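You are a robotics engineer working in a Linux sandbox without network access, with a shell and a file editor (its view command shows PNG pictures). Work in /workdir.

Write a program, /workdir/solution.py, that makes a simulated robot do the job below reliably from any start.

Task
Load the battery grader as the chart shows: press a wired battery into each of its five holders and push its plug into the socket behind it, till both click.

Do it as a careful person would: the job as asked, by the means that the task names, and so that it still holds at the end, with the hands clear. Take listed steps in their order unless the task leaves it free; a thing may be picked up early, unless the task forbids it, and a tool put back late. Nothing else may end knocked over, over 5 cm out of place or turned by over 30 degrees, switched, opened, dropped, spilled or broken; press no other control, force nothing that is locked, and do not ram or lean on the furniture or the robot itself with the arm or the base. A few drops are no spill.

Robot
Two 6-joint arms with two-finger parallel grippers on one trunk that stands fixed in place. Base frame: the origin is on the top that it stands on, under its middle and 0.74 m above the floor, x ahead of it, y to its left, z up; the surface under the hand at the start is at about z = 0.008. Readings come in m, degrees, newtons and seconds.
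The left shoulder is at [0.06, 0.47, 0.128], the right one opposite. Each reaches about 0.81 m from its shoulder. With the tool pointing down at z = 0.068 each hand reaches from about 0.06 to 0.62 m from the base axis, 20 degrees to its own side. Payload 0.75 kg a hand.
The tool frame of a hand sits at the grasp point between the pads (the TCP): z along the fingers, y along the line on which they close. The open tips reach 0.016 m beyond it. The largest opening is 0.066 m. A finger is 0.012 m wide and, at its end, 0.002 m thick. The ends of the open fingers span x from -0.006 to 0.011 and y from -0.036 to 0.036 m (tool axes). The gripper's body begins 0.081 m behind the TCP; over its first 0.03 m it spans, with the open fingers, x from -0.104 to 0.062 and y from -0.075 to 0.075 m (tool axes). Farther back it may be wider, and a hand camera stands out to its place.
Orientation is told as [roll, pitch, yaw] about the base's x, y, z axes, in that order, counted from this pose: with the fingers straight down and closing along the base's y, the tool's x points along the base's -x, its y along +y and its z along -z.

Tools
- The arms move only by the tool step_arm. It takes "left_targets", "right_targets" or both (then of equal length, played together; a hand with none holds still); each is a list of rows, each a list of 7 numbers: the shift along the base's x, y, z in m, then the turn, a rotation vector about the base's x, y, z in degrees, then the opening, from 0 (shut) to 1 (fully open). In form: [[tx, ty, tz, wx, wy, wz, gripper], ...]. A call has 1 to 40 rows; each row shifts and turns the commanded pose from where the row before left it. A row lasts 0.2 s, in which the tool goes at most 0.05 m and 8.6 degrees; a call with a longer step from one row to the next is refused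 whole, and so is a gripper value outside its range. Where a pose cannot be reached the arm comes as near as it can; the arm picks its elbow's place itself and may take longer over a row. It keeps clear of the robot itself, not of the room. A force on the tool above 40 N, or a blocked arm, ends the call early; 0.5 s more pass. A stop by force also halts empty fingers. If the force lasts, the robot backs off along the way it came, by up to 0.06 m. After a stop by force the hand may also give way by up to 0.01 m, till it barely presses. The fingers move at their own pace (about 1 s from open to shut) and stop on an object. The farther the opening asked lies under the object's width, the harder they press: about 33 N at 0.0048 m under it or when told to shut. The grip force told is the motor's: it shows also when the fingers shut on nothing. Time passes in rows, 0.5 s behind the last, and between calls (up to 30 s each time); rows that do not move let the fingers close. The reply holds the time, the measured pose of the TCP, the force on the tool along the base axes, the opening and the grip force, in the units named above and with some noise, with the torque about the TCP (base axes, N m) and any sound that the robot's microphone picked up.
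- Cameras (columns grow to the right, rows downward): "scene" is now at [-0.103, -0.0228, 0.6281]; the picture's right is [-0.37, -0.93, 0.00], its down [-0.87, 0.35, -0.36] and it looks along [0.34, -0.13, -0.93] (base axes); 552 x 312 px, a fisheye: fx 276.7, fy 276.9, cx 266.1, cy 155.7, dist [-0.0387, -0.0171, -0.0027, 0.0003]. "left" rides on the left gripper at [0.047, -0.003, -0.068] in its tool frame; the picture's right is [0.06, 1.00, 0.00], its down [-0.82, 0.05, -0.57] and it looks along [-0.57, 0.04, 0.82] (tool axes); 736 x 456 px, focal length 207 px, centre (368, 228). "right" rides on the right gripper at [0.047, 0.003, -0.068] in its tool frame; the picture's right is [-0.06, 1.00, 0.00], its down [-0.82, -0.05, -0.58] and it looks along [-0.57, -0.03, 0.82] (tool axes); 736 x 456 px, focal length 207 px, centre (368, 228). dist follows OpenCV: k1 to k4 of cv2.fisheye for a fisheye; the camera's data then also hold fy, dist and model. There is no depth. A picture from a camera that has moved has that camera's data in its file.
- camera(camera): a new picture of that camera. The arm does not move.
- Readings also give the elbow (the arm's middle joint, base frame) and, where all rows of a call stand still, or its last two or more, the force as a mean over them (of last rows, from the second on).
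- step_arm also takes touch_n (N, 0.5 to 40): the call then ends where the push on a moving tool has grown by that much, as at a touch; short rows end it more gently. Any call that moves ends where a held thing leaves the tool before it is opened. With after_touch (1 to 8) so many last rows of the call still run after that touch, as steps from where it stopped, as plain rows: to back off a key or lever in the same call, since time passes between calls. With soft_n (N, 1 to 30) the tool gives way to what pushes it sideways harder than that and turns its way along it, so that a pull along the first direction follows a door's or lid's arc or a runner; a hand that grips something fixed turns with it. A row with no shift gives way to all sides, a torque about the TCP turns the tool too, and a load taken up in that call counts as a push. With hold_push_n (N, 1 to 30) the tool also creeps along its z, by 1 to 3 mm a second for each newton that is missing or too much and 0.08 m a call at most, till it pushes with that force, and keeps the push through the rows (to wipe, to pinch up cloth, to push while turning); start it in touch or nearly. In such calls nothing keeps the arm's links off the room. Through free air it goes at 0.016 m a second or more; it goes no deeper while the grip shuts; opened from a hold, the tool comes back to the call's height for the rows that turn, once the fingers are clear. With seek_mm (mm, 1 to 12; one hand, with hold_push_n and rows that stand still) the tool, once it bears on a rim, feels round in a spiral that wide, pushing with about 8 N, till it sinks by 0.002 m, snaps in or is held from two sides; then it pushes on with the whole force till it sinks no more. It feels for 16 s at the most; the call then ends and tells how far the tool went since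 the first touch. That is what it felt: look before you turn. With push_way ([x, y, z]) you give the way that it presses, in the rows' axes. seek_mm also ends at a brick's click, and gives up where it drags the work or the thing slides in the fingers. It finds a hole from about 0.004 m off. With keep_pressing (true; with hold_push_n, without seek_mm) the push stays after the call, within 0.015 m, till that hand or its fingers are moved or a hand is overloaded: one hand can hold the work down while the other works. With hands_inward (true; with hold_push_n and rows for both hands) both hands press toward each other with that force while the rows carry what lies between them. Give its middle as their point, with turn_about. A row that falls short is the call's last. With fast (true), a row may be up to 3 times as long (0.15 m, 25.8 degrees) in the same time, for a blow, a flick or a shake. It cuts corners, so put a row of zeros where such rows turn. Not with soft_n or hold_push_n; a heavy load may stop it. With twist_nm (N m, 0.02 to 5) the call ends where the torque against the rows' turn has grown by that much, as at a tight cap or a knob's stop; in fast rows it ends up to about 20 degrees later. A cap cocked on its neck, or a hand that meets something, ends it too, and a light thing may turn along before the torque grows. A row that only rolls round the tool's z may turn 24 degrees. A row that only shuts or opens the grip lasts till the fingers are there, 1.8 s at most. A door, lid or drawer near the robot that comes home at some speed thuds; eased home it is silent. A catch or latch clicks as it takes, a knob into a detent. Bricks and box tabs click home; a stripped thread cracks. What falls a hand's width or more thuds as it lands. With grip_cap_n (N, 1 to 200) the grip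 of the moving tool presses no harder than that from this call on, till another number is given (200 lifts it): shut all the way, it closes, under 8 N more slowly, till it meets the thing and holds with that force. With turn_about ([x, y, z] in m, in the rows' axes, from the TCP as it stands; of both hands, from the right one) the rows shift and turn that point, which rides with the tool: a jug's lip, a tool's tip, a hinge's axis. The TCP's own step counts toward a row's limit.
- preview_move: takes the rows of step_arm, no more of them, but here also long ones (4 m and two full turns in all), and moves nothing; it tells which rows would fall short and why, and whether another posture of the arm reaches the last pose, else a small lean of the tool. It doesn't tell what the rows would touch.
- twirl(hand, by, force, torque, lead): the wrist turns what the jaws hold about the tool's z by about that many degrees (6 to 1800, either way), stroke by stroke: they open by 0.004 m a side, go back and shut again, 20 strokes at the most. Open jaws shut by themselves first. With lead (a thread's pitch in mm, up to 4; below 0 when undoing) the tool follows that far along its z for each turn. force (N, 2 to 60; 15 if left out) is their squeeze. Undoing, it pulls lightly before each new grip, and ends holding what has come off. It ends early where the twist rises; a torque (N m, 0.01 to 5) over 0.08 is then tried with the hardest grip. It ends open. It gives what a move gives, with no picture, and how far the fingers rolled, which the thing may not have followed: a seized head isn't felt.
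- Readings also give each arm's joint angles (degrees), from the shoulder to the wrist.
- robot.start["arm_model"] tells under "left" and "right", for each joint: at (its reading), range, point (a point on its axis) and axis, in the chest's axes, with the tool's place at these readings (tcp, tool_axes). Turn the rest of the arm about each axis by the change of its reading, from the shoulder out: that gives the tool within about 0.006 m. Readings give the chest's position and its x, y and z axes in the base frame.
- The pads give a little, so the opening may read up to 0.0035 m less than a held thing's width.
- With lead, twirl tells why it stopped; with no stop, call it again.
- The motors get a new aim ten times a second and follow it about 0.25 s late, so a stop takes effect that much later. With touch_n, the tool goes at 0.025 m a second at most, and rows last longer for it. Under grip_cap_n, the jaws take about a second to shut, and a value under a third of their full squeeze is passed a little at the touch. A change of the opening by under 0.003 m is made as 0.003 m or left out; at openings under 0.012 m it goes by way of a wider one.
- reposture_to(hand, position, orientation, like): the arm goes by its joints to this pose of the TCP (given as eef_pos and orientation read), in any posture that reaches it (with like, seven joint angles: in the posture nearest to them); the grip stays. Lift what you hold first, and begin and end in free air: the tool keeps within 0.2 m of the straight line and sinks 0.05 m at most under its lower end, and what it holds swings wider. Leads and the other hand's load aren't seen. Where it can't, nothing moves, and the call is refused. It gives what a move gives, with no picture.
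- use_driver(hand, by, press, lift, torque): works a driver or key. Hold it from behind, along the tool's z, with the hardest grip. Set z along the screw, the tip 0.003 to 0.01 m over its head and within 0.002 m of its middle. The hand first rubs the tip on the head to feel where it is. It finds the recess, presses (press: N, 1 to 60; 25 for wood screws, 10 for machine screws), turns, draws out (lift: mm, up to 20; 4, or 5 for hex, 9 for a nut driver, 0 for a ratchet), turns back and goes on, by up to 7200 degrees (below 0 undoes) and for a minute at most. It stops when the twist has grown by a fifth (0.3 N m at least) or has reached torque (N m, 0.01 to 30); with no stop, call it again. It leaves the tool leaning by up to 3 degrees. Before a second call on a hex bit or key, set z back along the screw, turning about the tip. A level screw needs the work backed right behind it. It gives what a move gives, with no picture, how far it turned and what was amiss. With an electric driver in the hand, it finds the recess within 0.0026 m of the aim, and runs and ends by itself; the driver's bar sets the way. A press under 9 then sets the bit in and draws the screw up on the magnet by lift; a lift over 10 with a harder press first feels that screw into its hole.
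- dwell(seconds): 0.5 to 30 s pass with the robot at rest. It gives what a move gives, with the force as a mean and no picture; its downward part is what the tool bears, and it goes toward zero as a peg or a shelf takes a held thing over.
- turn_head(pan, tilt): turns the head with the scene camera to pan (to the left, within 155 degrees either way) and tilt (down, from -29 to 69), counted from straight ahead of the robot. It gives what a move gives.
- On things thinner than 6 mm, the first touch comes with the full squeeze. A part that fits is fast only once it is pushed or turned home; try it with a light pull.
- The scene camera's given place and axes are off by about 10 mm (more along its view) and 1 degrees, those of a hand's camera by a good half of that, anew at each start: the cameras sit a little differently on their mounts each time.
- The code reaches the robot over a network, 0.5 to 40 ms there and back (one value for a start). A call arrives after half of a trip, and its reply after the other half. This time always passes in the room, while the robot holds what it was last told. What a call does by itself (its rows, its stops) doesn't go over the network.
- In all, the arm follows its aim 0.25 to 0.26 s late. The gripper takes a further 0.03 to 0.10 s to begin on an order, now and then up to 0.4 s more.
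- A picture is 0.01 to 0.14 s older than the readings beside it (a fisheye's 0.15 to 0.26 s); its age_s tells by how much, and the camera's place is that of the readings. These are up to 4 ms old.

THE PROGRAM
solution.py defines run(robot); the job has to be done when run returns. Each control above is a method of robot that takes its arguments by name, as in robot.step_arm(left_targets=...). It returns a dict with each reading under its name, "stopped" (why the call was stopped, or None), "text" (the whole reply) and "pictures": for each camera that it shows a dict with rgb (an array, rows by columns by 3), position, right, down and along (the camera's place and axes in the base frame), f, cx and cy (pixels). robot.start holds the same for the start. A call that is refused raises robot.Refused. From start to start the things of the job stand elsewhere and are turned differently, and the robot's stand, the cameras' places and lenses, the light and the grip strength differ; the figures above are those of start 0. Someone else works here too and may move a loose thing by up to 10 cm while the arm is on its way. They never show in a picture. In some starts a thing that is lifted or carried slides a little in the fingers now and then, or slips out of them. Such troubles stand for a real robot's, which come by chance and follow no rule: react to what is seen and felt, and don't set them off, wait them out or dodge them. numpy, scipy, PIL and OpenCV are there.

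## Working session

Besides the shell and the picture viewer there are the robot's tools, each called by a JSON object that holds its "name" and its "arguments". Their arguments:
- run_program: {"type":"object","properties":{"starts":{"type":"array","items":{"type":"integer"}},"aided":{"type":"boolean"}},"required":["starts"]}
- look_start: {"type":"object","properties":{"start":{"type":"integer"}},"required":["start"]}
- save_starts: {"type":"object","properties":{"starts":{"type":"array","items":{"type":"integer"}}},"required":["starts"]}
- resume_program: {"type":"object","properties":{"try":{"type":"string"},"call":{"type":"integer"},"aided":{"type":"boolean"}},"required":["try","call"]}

Start 0 reads:
time_s: 0.0
left_eef_pos: [0.3364, 0.1076, 0.2558]
left_orientation: [1.1, 0.9, -0.2]
left_force: [0.5, 0.3, 0.3]
left_moment: [-0.01, -0.01, 0.0]
left_width: 0.066
left_grasp_force: 0.1
left_joint angles: [52.7, 22.6, 0.0, 53.3, 0.1, 105.6, 52.5]
left_elbow: [0.163, 0.3348, 0.3819]
right_eef_pos: [0.3216, -0.1441, 0.2726]
right_orientation: [-0.9, 0.7, 0.4]
right_force: [-0.5, 0.4, 0.5]
right_moment: [0.0, -0.02, 0.01]
right_width: 0.066
right_grasp_force: 0.2
right_joint angles: [51.2, 13.8, 0.0, 63.3, 0.0, 104.1, 50.8]
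right_elbow: [0.1411, -0.3689, 0.405]
chest position: [0.0001, 0.0, 0.1279]
chest axes: [[1.0, 0.0004, 0.0], [-0.0004, 1.0, 0.0], [0.0, 0.0, 1.0]]
head pan, tilt: [-21.8, 68.8]
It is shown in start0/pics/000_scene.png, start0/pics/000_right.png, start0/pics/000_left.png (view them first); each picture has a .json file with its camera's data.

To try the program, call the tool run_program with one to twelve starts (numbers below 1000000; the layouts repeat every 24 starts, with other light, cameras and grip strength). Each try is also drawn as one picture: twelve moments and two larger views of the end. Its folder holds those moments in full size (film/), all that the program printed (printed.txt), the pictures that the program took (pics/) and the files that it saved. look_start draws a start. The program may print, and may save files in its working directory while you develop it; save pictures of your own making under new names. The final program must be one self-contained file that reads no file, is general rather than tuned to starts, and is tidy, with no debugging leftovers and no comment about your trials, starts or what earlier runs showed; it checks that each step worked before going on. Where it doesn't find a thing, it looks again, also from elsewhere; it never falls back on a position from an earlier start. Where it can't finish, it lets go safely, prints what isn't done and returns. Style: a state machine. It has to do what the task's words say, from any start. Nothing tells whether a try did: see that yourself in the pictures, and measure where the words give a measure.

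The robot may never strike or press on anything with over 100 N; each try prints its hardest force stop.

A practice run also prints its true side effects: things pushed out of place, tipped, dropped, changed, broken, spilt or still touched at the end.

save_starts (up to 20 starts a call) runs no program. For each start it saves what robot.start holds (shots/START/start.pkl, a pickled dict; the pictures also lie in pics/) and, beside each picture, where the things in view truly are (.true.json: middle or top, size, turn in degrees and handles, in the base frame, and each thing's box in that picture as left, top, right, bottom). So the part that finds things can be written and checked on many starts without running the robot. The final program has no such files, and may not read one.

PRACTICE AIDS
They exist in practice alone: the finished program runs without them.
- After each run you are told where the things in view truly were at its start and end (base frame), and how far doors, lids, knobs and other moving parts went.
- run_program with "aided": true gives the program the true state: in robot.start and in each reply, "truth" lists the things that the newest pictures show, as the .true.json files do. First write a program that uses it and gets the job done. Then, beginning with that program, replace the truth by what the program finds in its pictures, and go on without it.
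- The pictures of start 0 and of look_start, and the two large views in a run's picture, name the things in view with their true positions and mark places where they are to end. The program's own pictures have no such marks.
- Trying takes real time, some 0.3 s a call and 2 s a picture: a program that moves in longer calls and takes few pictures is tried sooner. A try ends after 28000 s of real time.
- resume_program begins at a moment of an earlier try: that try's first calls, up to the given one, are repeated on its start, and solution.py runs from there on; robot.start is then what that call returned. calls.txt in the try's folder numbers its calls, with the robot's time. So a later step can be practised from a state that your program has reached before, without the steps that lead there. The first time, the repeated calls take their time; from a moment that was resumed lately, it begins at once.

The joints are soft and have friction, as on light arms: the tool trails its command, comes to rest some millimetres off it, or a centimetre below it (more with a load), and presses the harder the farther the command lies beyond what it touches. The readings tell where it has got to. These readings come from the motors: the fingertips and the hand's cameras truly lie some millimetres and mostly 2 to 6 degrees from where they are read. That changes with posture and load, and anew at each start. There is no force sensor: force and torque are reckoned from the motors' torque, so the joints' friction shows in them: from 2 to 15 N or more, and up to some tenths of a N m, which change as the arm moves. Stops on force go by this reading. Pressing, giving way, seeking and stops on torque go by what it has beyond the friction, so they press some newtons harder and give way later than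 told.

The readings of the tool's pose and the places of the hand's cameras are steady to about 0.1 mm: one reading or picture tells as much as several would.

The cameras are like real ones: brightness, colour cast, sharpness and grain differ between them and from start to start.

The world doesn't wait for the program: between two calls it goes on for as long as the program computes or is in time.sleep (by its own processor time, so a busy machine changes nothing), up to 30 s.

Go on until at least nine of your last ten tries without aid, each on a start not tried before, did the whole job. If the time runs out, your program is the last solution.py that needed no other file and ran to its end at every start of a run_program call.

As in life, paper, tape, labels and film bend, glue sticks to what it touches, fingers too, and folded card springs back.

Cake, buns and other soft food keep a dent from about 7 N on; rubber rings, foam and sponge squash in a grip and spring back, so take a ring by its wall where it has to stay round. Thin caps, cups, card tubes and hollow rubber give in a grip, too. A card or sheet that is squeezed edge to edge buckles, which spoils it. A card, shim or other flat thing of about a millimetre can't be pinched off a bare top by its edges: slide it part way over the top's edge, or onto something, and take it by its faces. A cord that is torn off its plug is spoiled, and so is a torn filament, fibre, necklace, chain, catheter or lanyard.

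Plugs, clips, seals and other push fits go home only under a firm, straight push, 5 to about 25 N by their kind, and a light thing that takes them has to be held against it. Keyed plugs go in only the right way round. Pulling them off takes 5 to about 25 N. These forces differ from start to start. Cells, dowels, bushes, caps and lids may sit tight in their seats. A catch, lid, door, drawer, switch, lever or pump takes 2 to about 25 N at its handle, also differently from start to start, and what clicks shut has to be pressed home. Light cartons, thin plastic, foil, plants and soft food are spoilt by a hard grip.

```bash
cd /workdir; ls -laR . | head -50; cat start0/pics/*.json; nproc; free -g; python3 -c "import cv2, scipy, numpy; print(cv2.__version__, scipy.__version__, numpy.__version__)"; pip list 2>/dev/null
```

```text
.:
total 16
drwxr-xr-x  4 agent agent 4096 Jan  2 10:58 .
drwxr-xr-x 22 root  root  4096 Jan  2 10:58 ..
drwxr-xr-x  2 agent agent 4096 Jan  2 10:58 pics
drwxr-xr-x  3 agent agent 4096 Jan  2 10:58 start0

./pics:
total 8
drwxr-xr-x 2 agent agent 4096 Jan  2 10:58 .
drwxr-xr-x 4 agent agent 4096 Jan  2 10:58 ..

./start0:
total 12
drwxr-xr-x 3 agent agent 4096 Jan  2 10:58 .
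drwxr-xr-x 4 agent agent 4096 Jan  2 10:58 ..
drwxr-xr-x 2 agent agent 4096 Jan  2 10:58 pics

./start0/pics:
total 1224
drwxr-xr-x 2 agent agent   4096 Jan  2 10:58 .
drwxr-xr-x 3 agent agent   4096 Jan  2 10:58 ..
-rw-r--r-- 1 agent agent    197 Jan  1  1970 000_left.json
-rw-r--r-- 1 agent agent 462461 Jan  1  1970 000_left.png
-rw-r--r-- 1 agent agent    200 Jan  1  1970 000_right.json
-rw-r--r-- 1 agent agent 508184 Jan  1  1970 000_right.png
-rw-r--r-- 1 agent agent    276 Jan  1  1970 000_scene.json
-rw-r--r-- 1 agent agent 255751 Jan  1  1970 000_scene.png
{"position": [0.2897, 0.1036, 0.3242], "right": [-0.057, 0.9982, 0.0195], "down": [0.8257, 0.0361, 0.5629], "along": [0.5611, 0.0482, -0.8263], "f": 207.4, "cx": 368.0, "cy": 228.0, "age_s": 0.032}{"position": [0.2756, -0.1414, 0.3424], "right": [0.0529, 0.9985, -0.0177], "down": [0.8237, -0.0336, 0.566], "along": [0.5646, -0.0444, -0.8242], "f": 207.4, "cx": 368.0, "cy": 228.0, "age_s": 0.026}{"position": [-0.103, -0.0228, 0.6281], "right": [-0.3711, -0.9286, 0.0], "down": [-0.8655, 0.3459, -0.3624], "along": [0.3365, -0.1345, -0.932], "f": 276.7, "cx": 266.1, "cy": 155.7, "fy": 276.9, "dist": [-0.0387, -0.0171, -0.0027, 0.0003], "model": "fisheye", "age_s": 0.18}2
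               total        used        free      shared  buff/cache   available
Mem:               3           0           3           0           0           3
Swap:              0           0           0
4.12.0 1.16.1 2.3.5
```

View /workdir/start0/pics/000_scene.png

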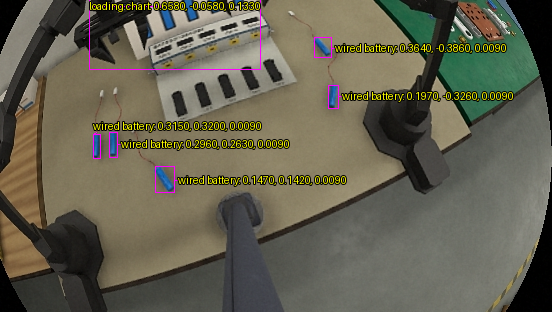

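View /workdir/start0/pics/000_right.png

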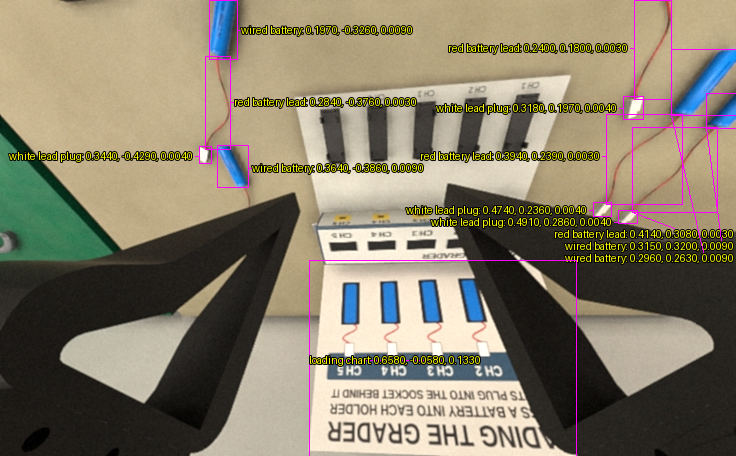

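View /workdir/start0/pics/000_left.png

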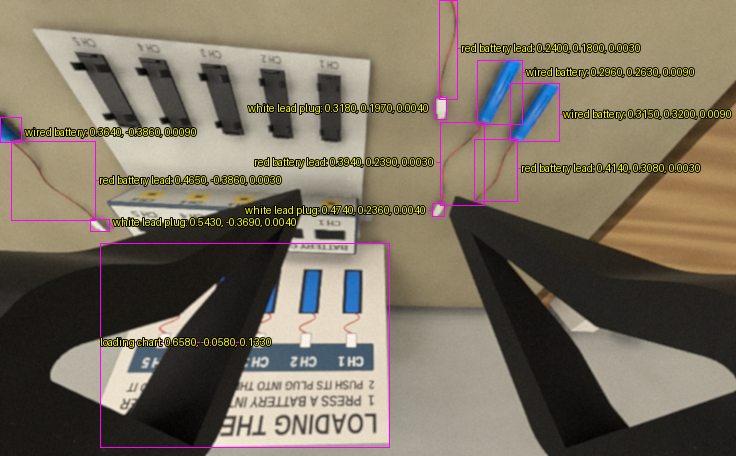

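{"name": "save_starts", "arguments": {"starts": [0,1,2,3,4,5,6,7,8,9,10,11]}}

```text
shots/0: start.pkl, pics/000_scene.true.json, pics/000_right.true.json, pics/000_left.true.json
shots/1: start.pkl, pics/000_scene.true.json, pics/000_right.true.json, pics/000_left.true.json
shots/2: start.pkl, pics/000_scene.true.json, pics/000_right.true.json, pics/000_left.true.json
shots/3: start.pkl, pics/000_scene.true.json, pics/000_right.true.json, pics/000_left.true.json
shots/4: start.pkl, pics/000_scene.true.json, pics/000_right.true.json, pics/000_left.true.json
shots/5: start.pkl, pics/000_scene.true.json, pics/000_right.true.json, pics/000_left.true.json
shots/6: start.pkl, pics/000_scene.true.json, pics/000_right.true.json, pics/000_left.true.json
shots/7: start.pkl, pics/000_scene.true.json, pics/000_right.true.json, pics/000_left.true.json
shots/8: start.pkl, pics/000_scene.true.json, pics/000_right.true.json, pics/000_left.true.json
shots/9: start.pkl, pics/000_scene.true.json, pics/000_right.true.json, pics/000_left.true.json
shots/10: start.pkl, pics/000_scene.true.json, pics/000_right.true.json, pics/000_left.true.json
shots/11: start.pkl, pics/000_scene.true.json, pics/000_right.true.json, pics/000_left.true.json
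```

{"name": "look_start", "arguments": {"start": 1}}

```text
time_s: 0.0
left_eef_pos: [0.3559, 0.2191, 0.2327]
left_orientation: [0.8, 0.9, -0.2]
left_force: [-0.3, 0.6, -0.1]
left_moment: [0.0, 0.04, 0.0]
left_width: 0.0661
left_grasp_force: 0.0
left_joint angles: [40.3, 6.3, 0.0, 81.2, 0.0, 93.7, 40.0]
left_elbow: [0.1299, 0.4101, 0.4199]
right_eef_pos: [0.3292, -0.1262, 0.2716]
right_orientation: [-1.0, 0.8, 0.4]
right_force: [-0.4, 0.6, 0.1]
right_moment: [0.01, 0.0, 0.01]
right_width: 0.0661
right_grasp_force: 0.1
right_joint angles: [51.9, 18.5, 0.0, 56.5, 0.0, 106.3, 51.5]
right_elbow: [0.153, -0.351, 0.3942]
chest position: [-0.0001, -0.0, 0.128]
chest axes: [[1.0, 0.0, 0.0], [0.0, 1.0, 0.0], [0.0, 0.0, 1.0]]
head pan, tilt: [13.0, 68.8]
pictures: runs/002_start1/pics/000_scene.png, runs/002_start1/pics/000_right.png, runs/002_start1/pics/000_left.png
```

```bash
cd /workdir; ls shots/0 shots/0/pics; cat shots/0/pics/000_right.true.json; echo; python3 -c "
import pickle
d=pickle.load(open('shots/0/start.pkl','rb'))
for k,v in d.items():
    if k!='pictures': print(k,':',v)
for k,v in d['pictures'].items(): print(k,{a:(b if a!='rgb' else b.shape) for a,b in v.items()})
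"
```

```text
shots/0:
pics
start.pkl

shots/0/pics:
000_left.json
000_left.png
000_left.true.json
000_right.json
000_right.png
000_right.true.json
000_scene.json
000_scene.png
000_scene.true.json
{"time_s": 0.0, "things": [{"name": "red battery lead", "centre": [0.414, 0.308, 0.003], "corners": [[0.347, 0.314, 0.009], [0.479, 0.288, 0.004], [0.479, 0.288, 0.004], [0.347, 0.314, 0.009]], "top_z": 0.009, "box": [632, 127, 717, 212]}, {"name": "wired battery", "centre": [0.315, 0.32, 0.009], "size": [0.018, 0.065, 0.018], "yaw": -101.0, "tilt": 0, "foot_top_z": [0.0, 0.018], "box": [706, 93, 736, 128]}, {"name": "white lead plug", "centre": [0.491, 0.286, 0.004], "size": [0.012, 0.008, 0.024], "yaw": -101.0, "tilt": 90, "foot_top_z": [0.0, 0.008], "box": [618, 210, 637, 223]}, {"name": "red battery lead", "centre": [0.394, 0.239, 0.003], "corners": [[0.329, 0.258, 0.009], [0.462, 0.238, 0.004], [0.462, 0.238, 0.004], [0.329, 0.258, 0.009]], "top_z": 0.009, "box": [606, 114, 682, 204]}, {"name": "wired battery", "centre": [0.296, 0.263, 0.009], "size": [0.018, 0.065, 0.018], "yaw": -99.0, "tilt": 0, "foot_top_z": [0.0, 0.018], "box": [671, 49, 736, 115]}, {"name": "white lead plug", "centre": [0.474, 0.236, 0.004], "size": [0.012, 0.008, 0.024], "yaw": -99.0, "tilt": 90, "foot_top_z": [0.0, 0.008], "box": [593, 202, 611, 216]}, {"name": "red battery lead", "centre": [0.24, 0.18, 0.003], "corners": [[0.178, 0.152, 0.009], [0.178, 0.152, 0.009], [0.307, 0.193, 0.004], [0.307, 0.193, 0.004]], "top_z": 0.009, "box": [634, 0, 671, 99]}, {"name": "wired battery", "centre": [0.147, 0.142, 0.009], "size": [0.018, 0.065, 0.018], "yaw": -72.0, "tilt": 0, "foot_top_z": [0.0, 0.018]}, {"name": "white lead plug", "centre": [0.318, 0.197, 0.004], "size": [0.012, 0.008, 0.024], "yaw": -72.0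, "tilt": 90, "foot_top_z": [0.0, 0.008], "box": [623, 96, 643, 119]}, {"name": "red battery lead", "centre": [0.465, -0.386, 0.003], "corners": [[0.397, -0.383, 0.009], [0.397, -0.383, 0.009], [0.531, -0.37, 0.004], [0.531, -0.37, 0.004]], "top_z": 0.009}, {"name": "wired battery", "centre": [0.364, -0.386, 0.009], "size": [0.018, 0.065, 0.018], "yaw": -85.0, "tilt": 0, "foot_top_z": [0.0, 0.018], "box": [217, 145, 248, 187]}, {"name": "white lead plug", "centre": [0.543, -0.369, 0.004], "size": [0.012, 0.008, 0.024], "yaw": -85.0, "tilt": 90, "foot_top_z": [0.0, 0.008]}, {"name": "red battery lead", "centre": [0.284, -0.376, 0.003], "corners": [[0.224, -0.344, 0.009], [0.334, -0.422, 0.004], [0.334, -0.422, 0.004], [0.224, -0.344, 0.009]], "top_z": 0.009, "box": [205, 56, 230, 149]}, {"name": "wired battery", "centre": [0.197, -0.326, 0.009], "size": [0.018, 0.065, 0.018], "yaw": -125.0, "tilt": 0, "foot_top_z": [0.0, 0.018], "box": [209, 0, 237, 59]}, {"name": "white lead plug", "centre": [0.344, -0.429, 0.004], "size": [0.012, 0.008, 0.024], "yaw": -125.0, "tilt": 90, "foot_top_z": [0.0, 0.008], "box": [199, 146, 211, 163]}, {"name": "loading chart", "centre": [0.658, -0.058, 0.133], "size": [0.42, 0.183, 0.265], "yaw": -88.0, "tilt": 0, "foot_top_z": [0.0, 0.265], "box": [309, 260, 576, 456]}]}
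stopped : None
text : time_s: 0.0
left_eef_pos: [0.3364, 0.1076, 0.2558]
left_orientation: [1.1, 0.9, -0.2]
left_force: [0.5, 0.3, 0.3]
left_moment: [-0.01, -0.01, 0.0]
left_width: 0.066
left_grasp_force: 0.1
left_joint angles: [52.7, 22.6, 0.0, 53.3, 0.1, 105.6, 52.5]
left_elbow: [0.163, 0.3348, 0.3819]
right_eef_pos: [0.3216, -0.1441, 0.2726]
right_orientation: [-0.9, 0.7, 0.4]
right_force: [-0.5, 0.4, 0.5]
right_moment: [0.0, -0.02, 0.01]
right_width: 0.066
right_grasp_force: 0.2
right_joint angles: [51.2, 13.8, 0.0, 63.3, 0.0, 104.1, 50.8]
right_elbow: [0.1411, -0.3689, 0.405]
chest position: [0.0001, 0.0, 0.1279]
chest axes: [[1.0, 0.0004, 0.0], [-0.0004, 1.0, 0.0], [0.0, 0.0, 1.0]]
head pan, tilt: [-21.8, 68.8]
time_s : 0.0
left_eef_pos : [0.3364, 0.1076, 0.2558]
left_orientation : [1.1, 0.9, -0.2]
left_force : [0.5, 0.3, 0.3]
left_moment : [-0.01, -0.01, 0.0]
left_width : 0.066
left_grasp_force : 0.1
left_joint angles : [52.7, 22.6, 0.0, 53.3, 0.1, 105.6, 52.5]
left_elbow : [0.163, 0.3348, 0.3819]
right_eef_pos : [0.3216, -0.1441, 0.2726]
right_orientation : [-0.9, 0.7, 0.4]
right_force : [-0.5, 0.4, 0.5]
right_moment : [0.0, -0.02, 0.01]
right_width : 0.066
right_grasp_force : 0.2
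right_joint angles : [51.2, 13.8, 0.0, 63.3, 0.0, 104.1, 50.8]
right_elbow : [0.1411, -0.3689, 0.405]
chest position : [0.0001, 0.0, 0.1279]
chest axes : [[1.0, 0.0004, 0.0], [-0.0004, 1.0, 0.0], [0.0, 0.0, 1.0]]
head pan, tilt : [-21.8, 68.8]
arm_model : {'left': {'at': [52.66, 22.56, 0.0, 53.32, 0.08, 105.6, 52.45], 'range': [[-175.0, 175.0], [-104.0, 70.0], [0.0, 0.0], [2.0, 178.0], [-175.0, 175.0], [-105.0, 126.0], [-175.0, 175.0]], 'point': [[0.06, 0.47, -0.048], [0.06, 0.47, 0.0], [0.06, 0.47, 0.0], [0.1632, 0.3348, 0.2542], [0.2808, 0.1806, 0.303], [0.3396, 0.1035, 0.3274], [0.3379, 0.1055, 0.2227]], 'axis': [[0.0, 0.0, -1.0], [0.7951, 0.6065, 0.0], [0.0, 0.0, 0.0], [0.7951, 0.6065, 0.0], [-0.5882, 0.771, -0.244], [0.7953, 0.6063, -0.0014], [0.0167, -0.0197, 0.9997]], 'slides': [False, False, False, False, False, False, False], 'tcp': [0.3363, 0.1074, 0.1278], 'tool_axes': [[-0.9999, 0.0031, 0.016], [0.0034, 0.9998, 0.0197], [-0.0159, 0.0197, -0.9997]]}, 'right': {'at': [51.22, 13.78, 0.0, 63.31, 0.0, 104.07, 50.81], 'range': [[-175.0, 175.0], [-104.0, 70.0], [0.0, 0.0], [2.0, 178.0], [-175.0, 175.0], [-105.0, 126.0], [-175.0, 175.0]], 'point': [[0.06, -0.47, -0.048], [0.06, -0.47, 0.0], [0.06, -0.47, 0.0], [0.141, -0.3692, 0.2772], [0.2631, -0.2172, 0.3219], [0.3241, -0.1412, 0.3442], [0.3228, -0.1429, 0.2395]], 'axis': [[0.0, 0.0, 1.0], [-0.7796, 0.6263, 0.0], [0.0, 0.0, 0.0], [-0.7796, 0.6263, 0.0], [0.6104, 0.7599, 0.2234], [-0.7796, 0.6263, 0.0], [-0.0127, -0.0158, -0.9998]], 'slides': [False, False, False, False, False, False, False], 'tcp': [0.3217, -0.1444, 0.1445], 'tool_axes': [[-0.9999, -0.0064, 0.012], [-0.0065, 0.9999, -0.0157], [-0.0119, -0.0158, -0.9998]]}}
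scene {'position': array([-0.103 , -0.0228,  0.6281]), 'right': array([-0.3711, -0.9286,  0.    ]), 'down': array([-0.8655,  0.3459, -0.3624]), 'along': array([ 0.3365, -0.1345, -0.932 ]), 'f': 276.7, 'cx': 266.1, 'cy': 155.7, 'fy': 276.9, 'dist': array([-0.0387, -0.0171, -0.0027,  0.0003]), 'model': 'fisheye', 'age_s': 0.18, 'rgb': (312, 552, 3)}
right {'position': array([ 0.2756, -0.1414,  0.3424]), 'right': array([ 0.0529,  0.9985, -0.0177]), 'down': array([ 0.8237, -0.0336,  0.566 ]), 'along': array([ 0.5646, -0.0444, -0.8242]), 'f': 207.4, 'cx': 368.0, 'cy': 228.0, 'age_s': 0.026, 'rgb': (456, 736, 3)}
left {'position': array([0.2897, 0.1036, 0.3242]), 'right': array([-0.057 ,  0.9982,  0.0195]), 'down': array([0.8257, 0.0361, 0.5629]), 'along': array([ 0.5611,  0.0482, -0.8263]), 'f': 207.4, 'cx': 368.0, 'cy': 228.0, 'age_s': 0.032, 'rgb': (456, 736, 3)}
```

View /workdir/runs/002_start1/pics/000_right.png

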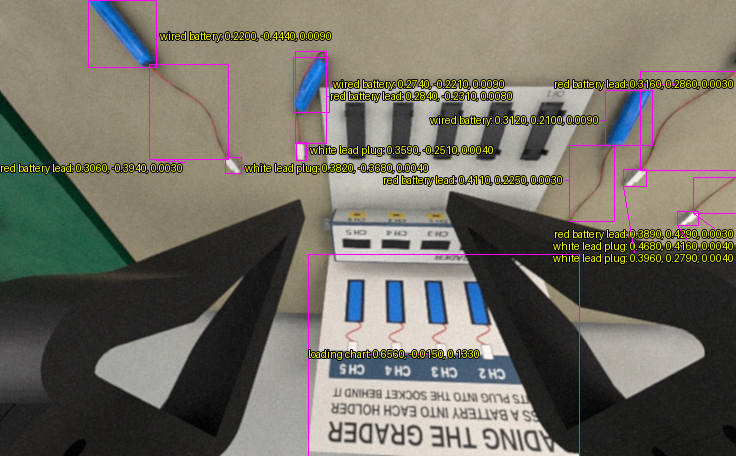

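{"name": "save_starts", "arguments": {"starts": [12,13,14,15,16,17,18,19,20,21,22,23]}}

```text
shots/12: start.pkl, pics/000_scene.true.json, pics/000_right.true.json, pics/000_left.true.json
shots/13: start.pkl, pics/000_scene.true.json, pics/000_right.true.json, pics/000_left.true.json
shots/14: start.pkl, pics/000_scene.true.json, pics/000_right.true.json, pics/000_left.true.json
shots/15: start.pkl, pics/000_scene.true.json, pics/000_right.true.json, pics/000_left.true.json
shots/16: start.pkl, pics/000_scene.true.json, pics/000_right.true.json, pics/000_left.true.json
shots/17: start.pkl, pics/000_scene.true.json, pics/000_right.true.json, pics/000_left.true.json
shots/18: start.pkl, pics/000_scene.true.json, pics/000_right.true.json, pics/000_left.true.json
shots/19: start.pkl, pics/000_scene.true.json, pics/000_right.true.json, pics/000_left.true.json
shots/20: start.pkl, pics/000_scene.true.json, pics/000_right.true.json, pics/000_left.true.json
shots/21: start.pkl, pics/000_scene.true.json, pics/000_right.true.json, pics/000_left.true.json
shots/22: start.pkl, pics/000_scene.true.json, pics/000_right.true.json, pics/000_left.true.json
shots/23: start.pkl, pics/000_scene.true.json, pics/000_right.true.json, pics/000_left.true.json
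```

```bash
cd /workdir; cat > dump.py <<'E'
import json,glob,sys
for s in range(24):
    seen={}
    for c in ['scene','left','right']:
        try: d=json.load(open(f'shots/{s}/pics/000_{c}.true.json'))
        except: continue
        for t in d['things']:
            seen[(t['name'],tuple(t['centre']))]=t
    print('start',s)
    for k,t in sorted(seen.items()):
        if 'lead'==t['name'][-4:]: continue
        print('   ',t['name'],t['centre'],t.get('size') if 'batt' not in t['name'] and 'plug' not in t['name'] else '',t.get('yaw'),t.get('tilt'))
E
python3 dump.py | head -170
```

```text
start 0
    loading chart [0.658, -0.058, 0.133] [0.42, 0.183, 0.265] -88.0 0
    white lead plug [0.318, 0.197, 0.004]  -72.0 90
    white lead plug [0.344, -0.429, 0.004]  -125.0 90
    white lead plug [0.474, 0.236, 0.004]  -99.0 90
    white lead plug [0.491, 0.286, 0.004]  -101.0 90
    white lead plug [0.543, -0.369, 0.004]  -85.0 90
    wired battery [0.147, 0.142, 0.009]  -72.0 0
    wired battery [0.197, -0.326, 0.009]  -125.0 0
    wired battery [0.296, 0.263, 0.009]  -99.0 0
    wired battery [0.315, 0.32, 0.009]  -101.0 0
    wired battery [0.364, -0.386, 0.009]  -85.0 0
start 1
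    loading chart [0.656, -0.015, 0.133] [0.42, 0.183, 0.265] -89.0 0
    white lead plug [0.359, -0.251, 0.004]  -95.0 90
    white lead plug [0.382, -0.368, 0.004]  -65.0 90
    white lead plug [0.396, 0.279, 0.004]  -101.0 90
    white lead plug [0.468, 0.416, 0.004]  -94.0 90
    white lead plug [0.491, 0.223, 0.004]  -86.0 90
    wired battery [0.22, -0.444, 0.009]  -65.0 0
    wired battery [0.22, 0.314, 0.009]  -101.0 0
    wired battery [0.274, -0.221, 0.009]  53.0 0
    wired battery [0.289, 0.429, 0.009]  -94.0 0
    wired battery [0.312, 0.21, 0.009]  -86.0 0
start 2
    loading chart [0.669, -0.025, 0.133] [0.42, 0.183, 0.265] -89.0 0
    white lead plug [0.348, -0.302, 0.004]  -80.0 90
    white lead plug [0.379, 0.267, 0.004]  -106.0 90
    white lead plug [0.387, 0.362, 0.004]  -96.0 90
    white lead plug [0.445, 0.203, 0.004]  -103.0 90
    white lead plug [0.515, -0.419, 0.004]  -86.0 90
    wired battery [0.207, 0.317, 0.009]  -106.0 0
    wired battery [0.208, 0.382, 0.009]  -96.0 0
    wired battery [0.229, -0.251, 0.009]  -8.0 0
    wired battery [0.27, 0.245, 0.009]  -103.0 0
    wired battery [0.336, -0.43, 0.009]  -86.0 0
start 3
    loading chart [0.663, -0.049, 0.133] [0.42, 0.183, 0.265] -92.0 0
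    white lead plug [0.379, -0.347, 0.004]  -74.0 90
    white lead plug [0.438, 0.263, 0.004]  -73.0 90
    white lead plug [0.482, 0.248, 0.004]  -103.0 90
    white lead plug [0.5, -0.33, 0.004]  -115.0 90
    white lead plug [0.538, 0.287, 0.004]  -118.0 90
    wired battery [0.207, -0.397, 0.009]  -74.0 0
    wired battery [0.266, 0.212, 0.009]  -73.0 0
    wired battery [0.307, 0.29, 0.009]  -103.0 0
    wired battery [0.337, -0.254, 0.009]  -115.0 0
    wired battery [0.38, 0.371, 0.009]  -118.0 0
start 4
    loading chart [0.665, -0.045, 0.133] [0.42, 0.183, 0.265] -92.0 0
    white lead plug [0.286, -0.263, 0.004]  -118.0 90
    white lead plug [0.381, 0.271, 0.004]  -121.0 90
    white lead plug [0.384, -0.36, 0.004]  -72.0 90
    white lead plug [0.459, 0.192, 0.004]  -109.0 90
    wired battery [0.128, -0.178, 0.009]  -118.0 0
    wired battery [0.213, -0.415, 0.009]  -72.0 0
    wired battery [0.227, 0.363, 0.009]  -121.0 0
    wired battery [0.289, 0.252, 0.009]  -109.0 0
    wired battery [0.312, 0.349, 0.009]  -86.0 0
start 5
    loading chart [0.669, -0.08, 0.133] [0.42, 0.183, 0.265] -90.0 0
    white lead plug [0.355, -0.36, 0.004]  -114.0 90
    white lead plug [0.376, 0.199, 0.004]  -53.0 90
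    white lead plug [0.398, -0.433, 0.004]  -85.0 90
    white lead plug [0.424, 0.318, 0.004]  -94.0 90
    white lead plug [0.468, 0.288, 0.004]  -83.0 90
    wired battery [0.192, -0.285, 0.009]  -114.0 0
    wired battery [0.219, -0.449, 0.009]  -85.0 0
    wired battery [0.232, 0.091, 0.009]  -53.0 0
    wired battery [0.245, 0.332, 0.009]  -94.0 0
    wired battery [0.29, 0.267, 0.009]  -83.0 0
start 6
    loading chart [0.668, 0.041, 0.133] [0.42, 0.183, 0.265] -91.0 0
    white lead plug [0.306, -0.187, 0.004]  -121.0 90
    white lead plug [0.34, 0.364, 0.004]  -90.0 90
    white lead plug [0.346, 0.428, 0.004]  -122.0 90
    white lead plug [0.396, -0.254, 0.004]  -122.0 90
    white lead plug [0.538, 0.369, 0.004]  -66.0 90
    wired battery [0.151, -0.095, 0.009]  -121.0 0
    wired battery [0.161, 0.365, 0.009]  -90.0 0
    wired battery [0.194, 0.524, 0.009]  -122.0 0
    wired battery [0.243, -0.16, 0.009]  -122.0 0
    wired battery [0.373, 0.297, 0.009]  -66.0 0
start 7
    loading chart [0.506, -0.09, 0.133] [0.42, 0.183, 0.265] -91.0 0
    white lead plug [0.208, -0.302, 0.004]  -79.0 90
    white lead plug [0.248, 0.146, 0.004]  -94.0 90
    white lead plug [0.387, 0.273, 0.004]  -97.0 90
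    white lead plug [0.407, -0.389, 0.004]  -86.0 90
    wired battery [0.019, 0.219, 0.009]  -95.0 0
    wired battery [0.069, 0.159, 0.009]  -94.0 0
    wired battery [0.123, -0.273, 0.009]  95.0 0
    wired battery [0.209, 0.295, 0.009]  -97.0 0
    wired battery [0.228, -0.4, 0.009]  -86.0 0
start 8
    loading chart [0.614, -0.048, 0.133] [0.42, 0.183, 0.265] -91.0 0
    white lead plug [0.328, -0.338, 0.004]  -119.0 90
    white lead plug [0.344, 0.213, 0.004]  -94.0 90
    white lead plug [0.39, 0.315, 0.004]  -76.0 90
    white lead plug [0.457, 0.407, 0.004]  -74.0 90
    wired battery [0.165, 0.226, 0.009]  -94.0 0
    wired battery [0.169, -0.274, 0.009]  -116.0 0
    wired battery [0.215, 0.271, 0.009]  -76.0 0
    wired battery [0.285, 0.358, 0.009]  -74.0 0
    wired battery [0.321, -0.28, 0.009]  -99.0 0
start 9
    loading chart [0.608, -0.043, 0.133] [0.42, 0.183, 0.265] -90.0 0
    white lead plug [0.287, -0.332, 0.004]  -112.0 90
    white lead plug [0.315, 0.208, 0.004]  -85.0 90
    white lead plug [0.425, 0.3, 0.004]  -71.0 90
    white lead plug [0.436, -0.358, 0.004]  -53.0 90
    white lead plug [0.454, 0.226, 0.004]  -113.0 90
    wired battery [0.121, -0.265, 0.009]  -112.0 0
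    wired battery [0.175, 0.156, 0.009]  8.0 0
    wired battery [0.256, 0.24, 0.009]  -71.0 0
    wired battery [0.285, 0.301, 0.009]  -105.0 0
    wired battery [0.293, -0.466, 0.009]  -53.0 0
start 10
    loading chart [0.658, 0.004, 0.133] [0.42, 0.183, 0.265] -91.0 0
    white lead plug [0.348, 0.356, 0.004]  -94.0 90
    white lead plug [0.353, 0.186, 0.004]  -89.0 90
    white lead plug [0.45, 0.195, 0.004]  -103.0 90
    white lead plug [0.489, -0.36, 0.004]  -104.0 90
    wired battery [0.168, 0.367, 0.009]  -94.0 0
    wired battery [0.173, 0.182, 0.009]  -89.0 0
    wired battery [0.275, 0.235, 0.009]  -103.0 0
    wired battery [0.311, -0.296, 0.009]  -114.0 0
    wired battery [0.376, -0.395, 0.009]  -90.0 0
start 11
    loading chart [0.616, -0.156, 0.133] [0.42, 0.183, 0.265] -92.0 0
    white lead plug [0.295, 0.312, 0.004]  -87.0 90
    white lead plug [0.299, 0.259, 0.004]  -92.0 90
    white lead plug [0.307, 0.173, 0.004]  -81.0 90
    white lead plug [0.32, -0.488, 0.004]  -126.0 90
    white lead plug [0.49, -0.414, 0.004]  -125.0 90
    wired battery [0.116, 0.302, 0.009]  -87.0 0
    wired battery [0.119, 0.265, 0.009]  -92.0 0
    wired battery [0.13, 0.144, 0.009]  -81.0 0
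    wired battery [0.174, -0.383, 0.009]  -126.0 0
    wired battery [0.344, -0.31, 0.009]  -125.0 0
start 12
    loading chart [0.66, -0.034, 0.133] [0.42, 0.183, 0.265] -90.0 0
    white lead plug [0.319, 0.404, 0.004]  -70.0 90
    white lead plug [0.356, -0.257, 0.004]  -63.0 90
    white lead plug [0.371, -0.371, 0.004]  -68.0 90
    white lead plug [0.446, 0.324, 0.004]  -90.0 90
    white lead plug [0.497, 0.207, 0.004]  -86.0 90
    wired battery [0.15, 0.343, 0.009]  -70.0 0
    wired battery [0.205, -0.438, 0.009]  -68.0 0
    wired battery [0.267, 0.325, 0.009]  -90.0 0
    wired battery [0.274, -0.222, 0.01]  45.0 2
    wired battery [0.318, 0.196, 0.009]  -86.0 0
start 13
    loading chart [0.604, -0.106, 0.133] [0.42, 0.183, 0.265] -90.0 0
    white lead plug [0.3, 0.233, 0.005]  -83.0 82
    white lead plug [0.308, 0.154, 0.005]  -113.0 93
    white lead plug [0.331, -0.314, 0.004]  -99.0 90
    white lead plug [0.379, -0.403, 0.004]  -67.0 90
    white lead plug [0.405, 0.328, 0.004]  -85.0 90
    wired battery [0.153, -0.287, 0.009]  -99.0 0
    wired battery [0.185, 0.209, 0.009]  -148.0 0
    wired battery [0.213, -0.472, 0.009]  -67.0 0
    wired battery [0.227, 0.312, 0.009]  -85.0 0
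    wired battery [0.258, 0.171, 0.009]  101.0 30
start 14
    loading chart [0.601, -0.125, 0.133] [0.42, 0.183, 0.265] -90.0 0
    white lead plug [0.286, 0.242, 0.005]  -97.0 93
    white lead plug [0.36, 0.237, 0.004]  -69.0 88
    white lead plug [0.36, 0.391, 0.004]  -119.0 90
    white lead plug [0.366, -0.426, 0.004]  -65.0 90
```

```bash
cd /workdir; python3 dump.py | tail -n +171 ; python3 -c "
import cv2,numpy as np
for g in range(2):
    ims=[cv2.imread(f'shots/{s}/pics/000_scene.png') for s in range(g*12,g*12+12)]
    for i,im in enumerate(ims): cv2.putText(im,str(g*12+i),(10,300),0,0.8,(0,255,255),2)
    cv2.imwrite(f'/tmp/m{g}.png',np.vstack([np.hstack(ims[i*3:i*3+3]) for i in range(4)]))
"
```

```text
    white lead plug [0.377, -0.365, 0.004]  -115.0 90
    wired battery [0.108, 0.261, 0.009]  -96.0 0
    wired battery [0.204, -0.503, 0.009]  -65.0 0
    wired battery [0.215, -0.288, 0.009]  -115.0 0
    wired battery [0.229, 0.239, 0.011]  -102.0 4
    wired battery [0.229, 0.389, 0.009]  -75.0 0
start 15
    loading chart [0.61, -0.115, 0.133] [0.42, 0.183, 0.265] -93.0 0
    white lead plug [0.254, 0.304, 0.004]  -66.0 90
    white lead plug [0.317, -0.354, 0.004]  -102.0 90
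    white lead plug [0.374, 0.199, 0.004]  -87.0 90
    white lead plug [0.405, 0.24, 0.004]  -89.0 90
    wired battery [0.09, 0.23, 0.009]  -66.0 0
    wired battery [0.142, -0.318, 0.009]  -102.0 0
    wired battery [0.195, 0.189, 0.009]  -87.0 0
    wired battery [0.226, 0.236, 0.009]  -89.0 0
    wired battery [0.336, -0.405, 0.009]  -108.0 0
start 16
    loading chart [0.653, -0.101, 0.133] [0.42, 0.183, 0.265] -90.0 0
    white lead plug [0.327, 0.308, 0.004]  -76.0 90
    white lead plug [0.35, 0.161, 0.004]  -116.0 90
    white lead plug [0.411, -0.32, 0.004]  -91.0 90
    white lead plug [0.412, -0.449, 0.004]  -91.0 90
    white lead plug [0.528, 0.161, 0.004]  -120.0 90
    wired battery [0.153, 0.265, 0.009]  -76.0 0
    wired battery [0.231, -0.318, 0.009]  -91.0 0
    wired battery [0.232, -0.445, 0.009]  -91.0 0
    wired battery [0.235, 0.209, 0.009]  10.0 0
    wired battery [0.372, 0.251, 0.009]  -120.0 0
start 17
    loading chart [0.671, 0.082, 0.133] [0.42, 0.183, 0.265] -91.0 0
    white lead plug [0.299, 0.435, 0.004]  -56.0 90
    white lead plug [0.358, -0.288, 0.004]  -82.0 90
    white lead plug [0.37, 0.188, 0.004]  -115.0 90
    white lead plug [0.41, 0.29, 0.004]  -98.0 90
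    wired battery [0.151, 0.334, 0.009]  -56.0 0
    wired battery [0.18, -0.314, 0.009]  -82.0 0
    wired battery [0.208, 0.264, 0.009]  -115.0 0
    wired battery [0.279, 0.289, 0.009]  -102.0 0
    wired battery [0.309, -0.412, 0.009]  -96.0 0
start 18
    loading chart [0.614, -0.143, 0.133] [0.42, 0.183, 0.265] -92.0 0
    white lead plug [0.286, -0.332, 0.004]  -95.0 90
    white lead plug [0.34, 0.353, 0.004]  -72.0 90
    white lead plug [0.435, -0.429, 0.004]  -80.0 90
    white lead plug [0.441, 0.264, 0.004]  -59.0 90
    white lead plug [0.444, 0.211, 0.004]  -106.0 90
    wired battery [0.107, -0.317, 0.009]  -95.0 0
    wired battery [0.17, 0.297, 0.009]  -72.0 0
    wired battery [0.258, -0.459, 0.009]  -80.0 0
    wired battery [0.271, 0.259, 0.009]  -106.0 0
    wired battery [0.286, 0.172, 0.009]  -59.0 0
start 19
    loading chart [0.61, -0.071, 0.133] [0.42, 0.183, 0.265] -90.0 0
    white lead plug [0.268, -0.329, 0.004]  -101.0 90
    white lead plug [0.394, 0.283, 0.004]  -87.0 90
    white lead plug [0.415, 0.174, 0.004]  -75.0 90
    white lead plug [0.433, -0.325, 0.004]  -61.0 90
    white lead plug [0.491, 0.398, 0.004]  -71.0 90
    wired battery [0.092, -0.295, 0.009]  -101.0 0
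    wired battery [0.215, 0.273, 0.009]  -87.0 0
    wired battery [0.242, 0.129, 0.009]  -75.0 0
    wired battery [0.276, -0.412, 0.009]  -61.0 0
    wired battery [0.322, 0.339, 0.009]  -71.0 0
start 20
    loading chart [0.614, -0.073, 0.133] [0.42, 0.183, 0.265] -89.0 0
    white lead plug [0.281, 0.126, 0.004]  -88.0 90
    white lead plug [0.359, -0.357, 0.004]  -89.0 89
    white lead plug [0.36, 0.238, 0.004]  -86.0 90
    white lead plug [0.428, -0.392, 0.004]  -98.0 90
    white lead plug [0.481, 0.27, 0.004]  -103.0 90
    wired battery [0.102, 0.12, 0.009]  -88.0 0
    wired battery [0.186, -0.386, 0.009]  -122.0 0
    wired battery [0.23, 0.239, 0.009]  -120.0 0
    wired battery [0.251, -0.367, 0.009]  -98.0 0
    wired battery [0.306, 0.309, 0.009]  -103.0 0
start 21
    loading chart [0.453, -0.012, 0.133] [0.42, 0.183, 0.265] -90.0 0
    white lead plug [0.145, -0.243, 0.004]  -114.0 90
    white lead plug [0.192, 0.296, 0.004]  -107.0 90
    white lead plug [0.206, -0.255, 0.004]  -88.0 90
    wired battery [-0.055, 0.268, 0.009]  -74.0 0
    wired battery [-0.02, -0.171, 0.009]  -114.0 0
    wired battery [-0.016, 0.163, 0.009]  -72.0 0
    wired battery [0.02, 0.347, 0.009]  -107.0 0
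    wired battery [0.027, -0.26, 0.009]  -88.0 0
start 22
    loading chart [0.658, -0.048, 0.133] [0.42, 0.183, 0.265] -91.0 0
    white lead plug [0.333, 0.207, 0.004]  -75.0 90
    white lead plug [0.37, 0.358, 0.004]  -99.0 90
    white lead plug [0.372, -0.292, 0.004]  -83.0 90
    white lead plug [0.41, -0.309, 0.004]  -60.0 89
    white lead plug [0.464, 0.332, 0.004]  -73.0 90
    wired battery [0.16, 0.161, 0.009]  -75.0 0
    wired battery [0.193, 0.387, 0.009]  -99.0 0
    wired battery [0.194, -0.315, 0.009]  -83.0 0
    wired battery [0.28, -0.306, 0.011]  -48.0 2
    wired battery [0.293, 0.279, 0.009]  -73.0 0
start 23
    loading chart [0.655, -0.091, 0.133] [0.42, 0.183, 0.265] -89.0 0
    white lead plug [0.374, -0.289, 0.004]  -99.0 90
    white lead plug [0.444, -0.441, 0.004]  -92.0 90
    white lead plug [0.489, 0.157, 0.004]  -110.0 90
    white lead plug [0.545, 0.241, 0.004]  -62.0 90
    wired battery [0.197, -0.261, 0.009]  -99.0 0
    wired battery [0.264, -0.433, 0.009]  -92.0 0
    wired battery [0.321, 0.219, 0.009]  -110.0 0
    wired battery [0.385, 0.34, 0.009]  -104.0 0
    wired battery [0.387, 0.156, 0.009]  -62.0 0
```

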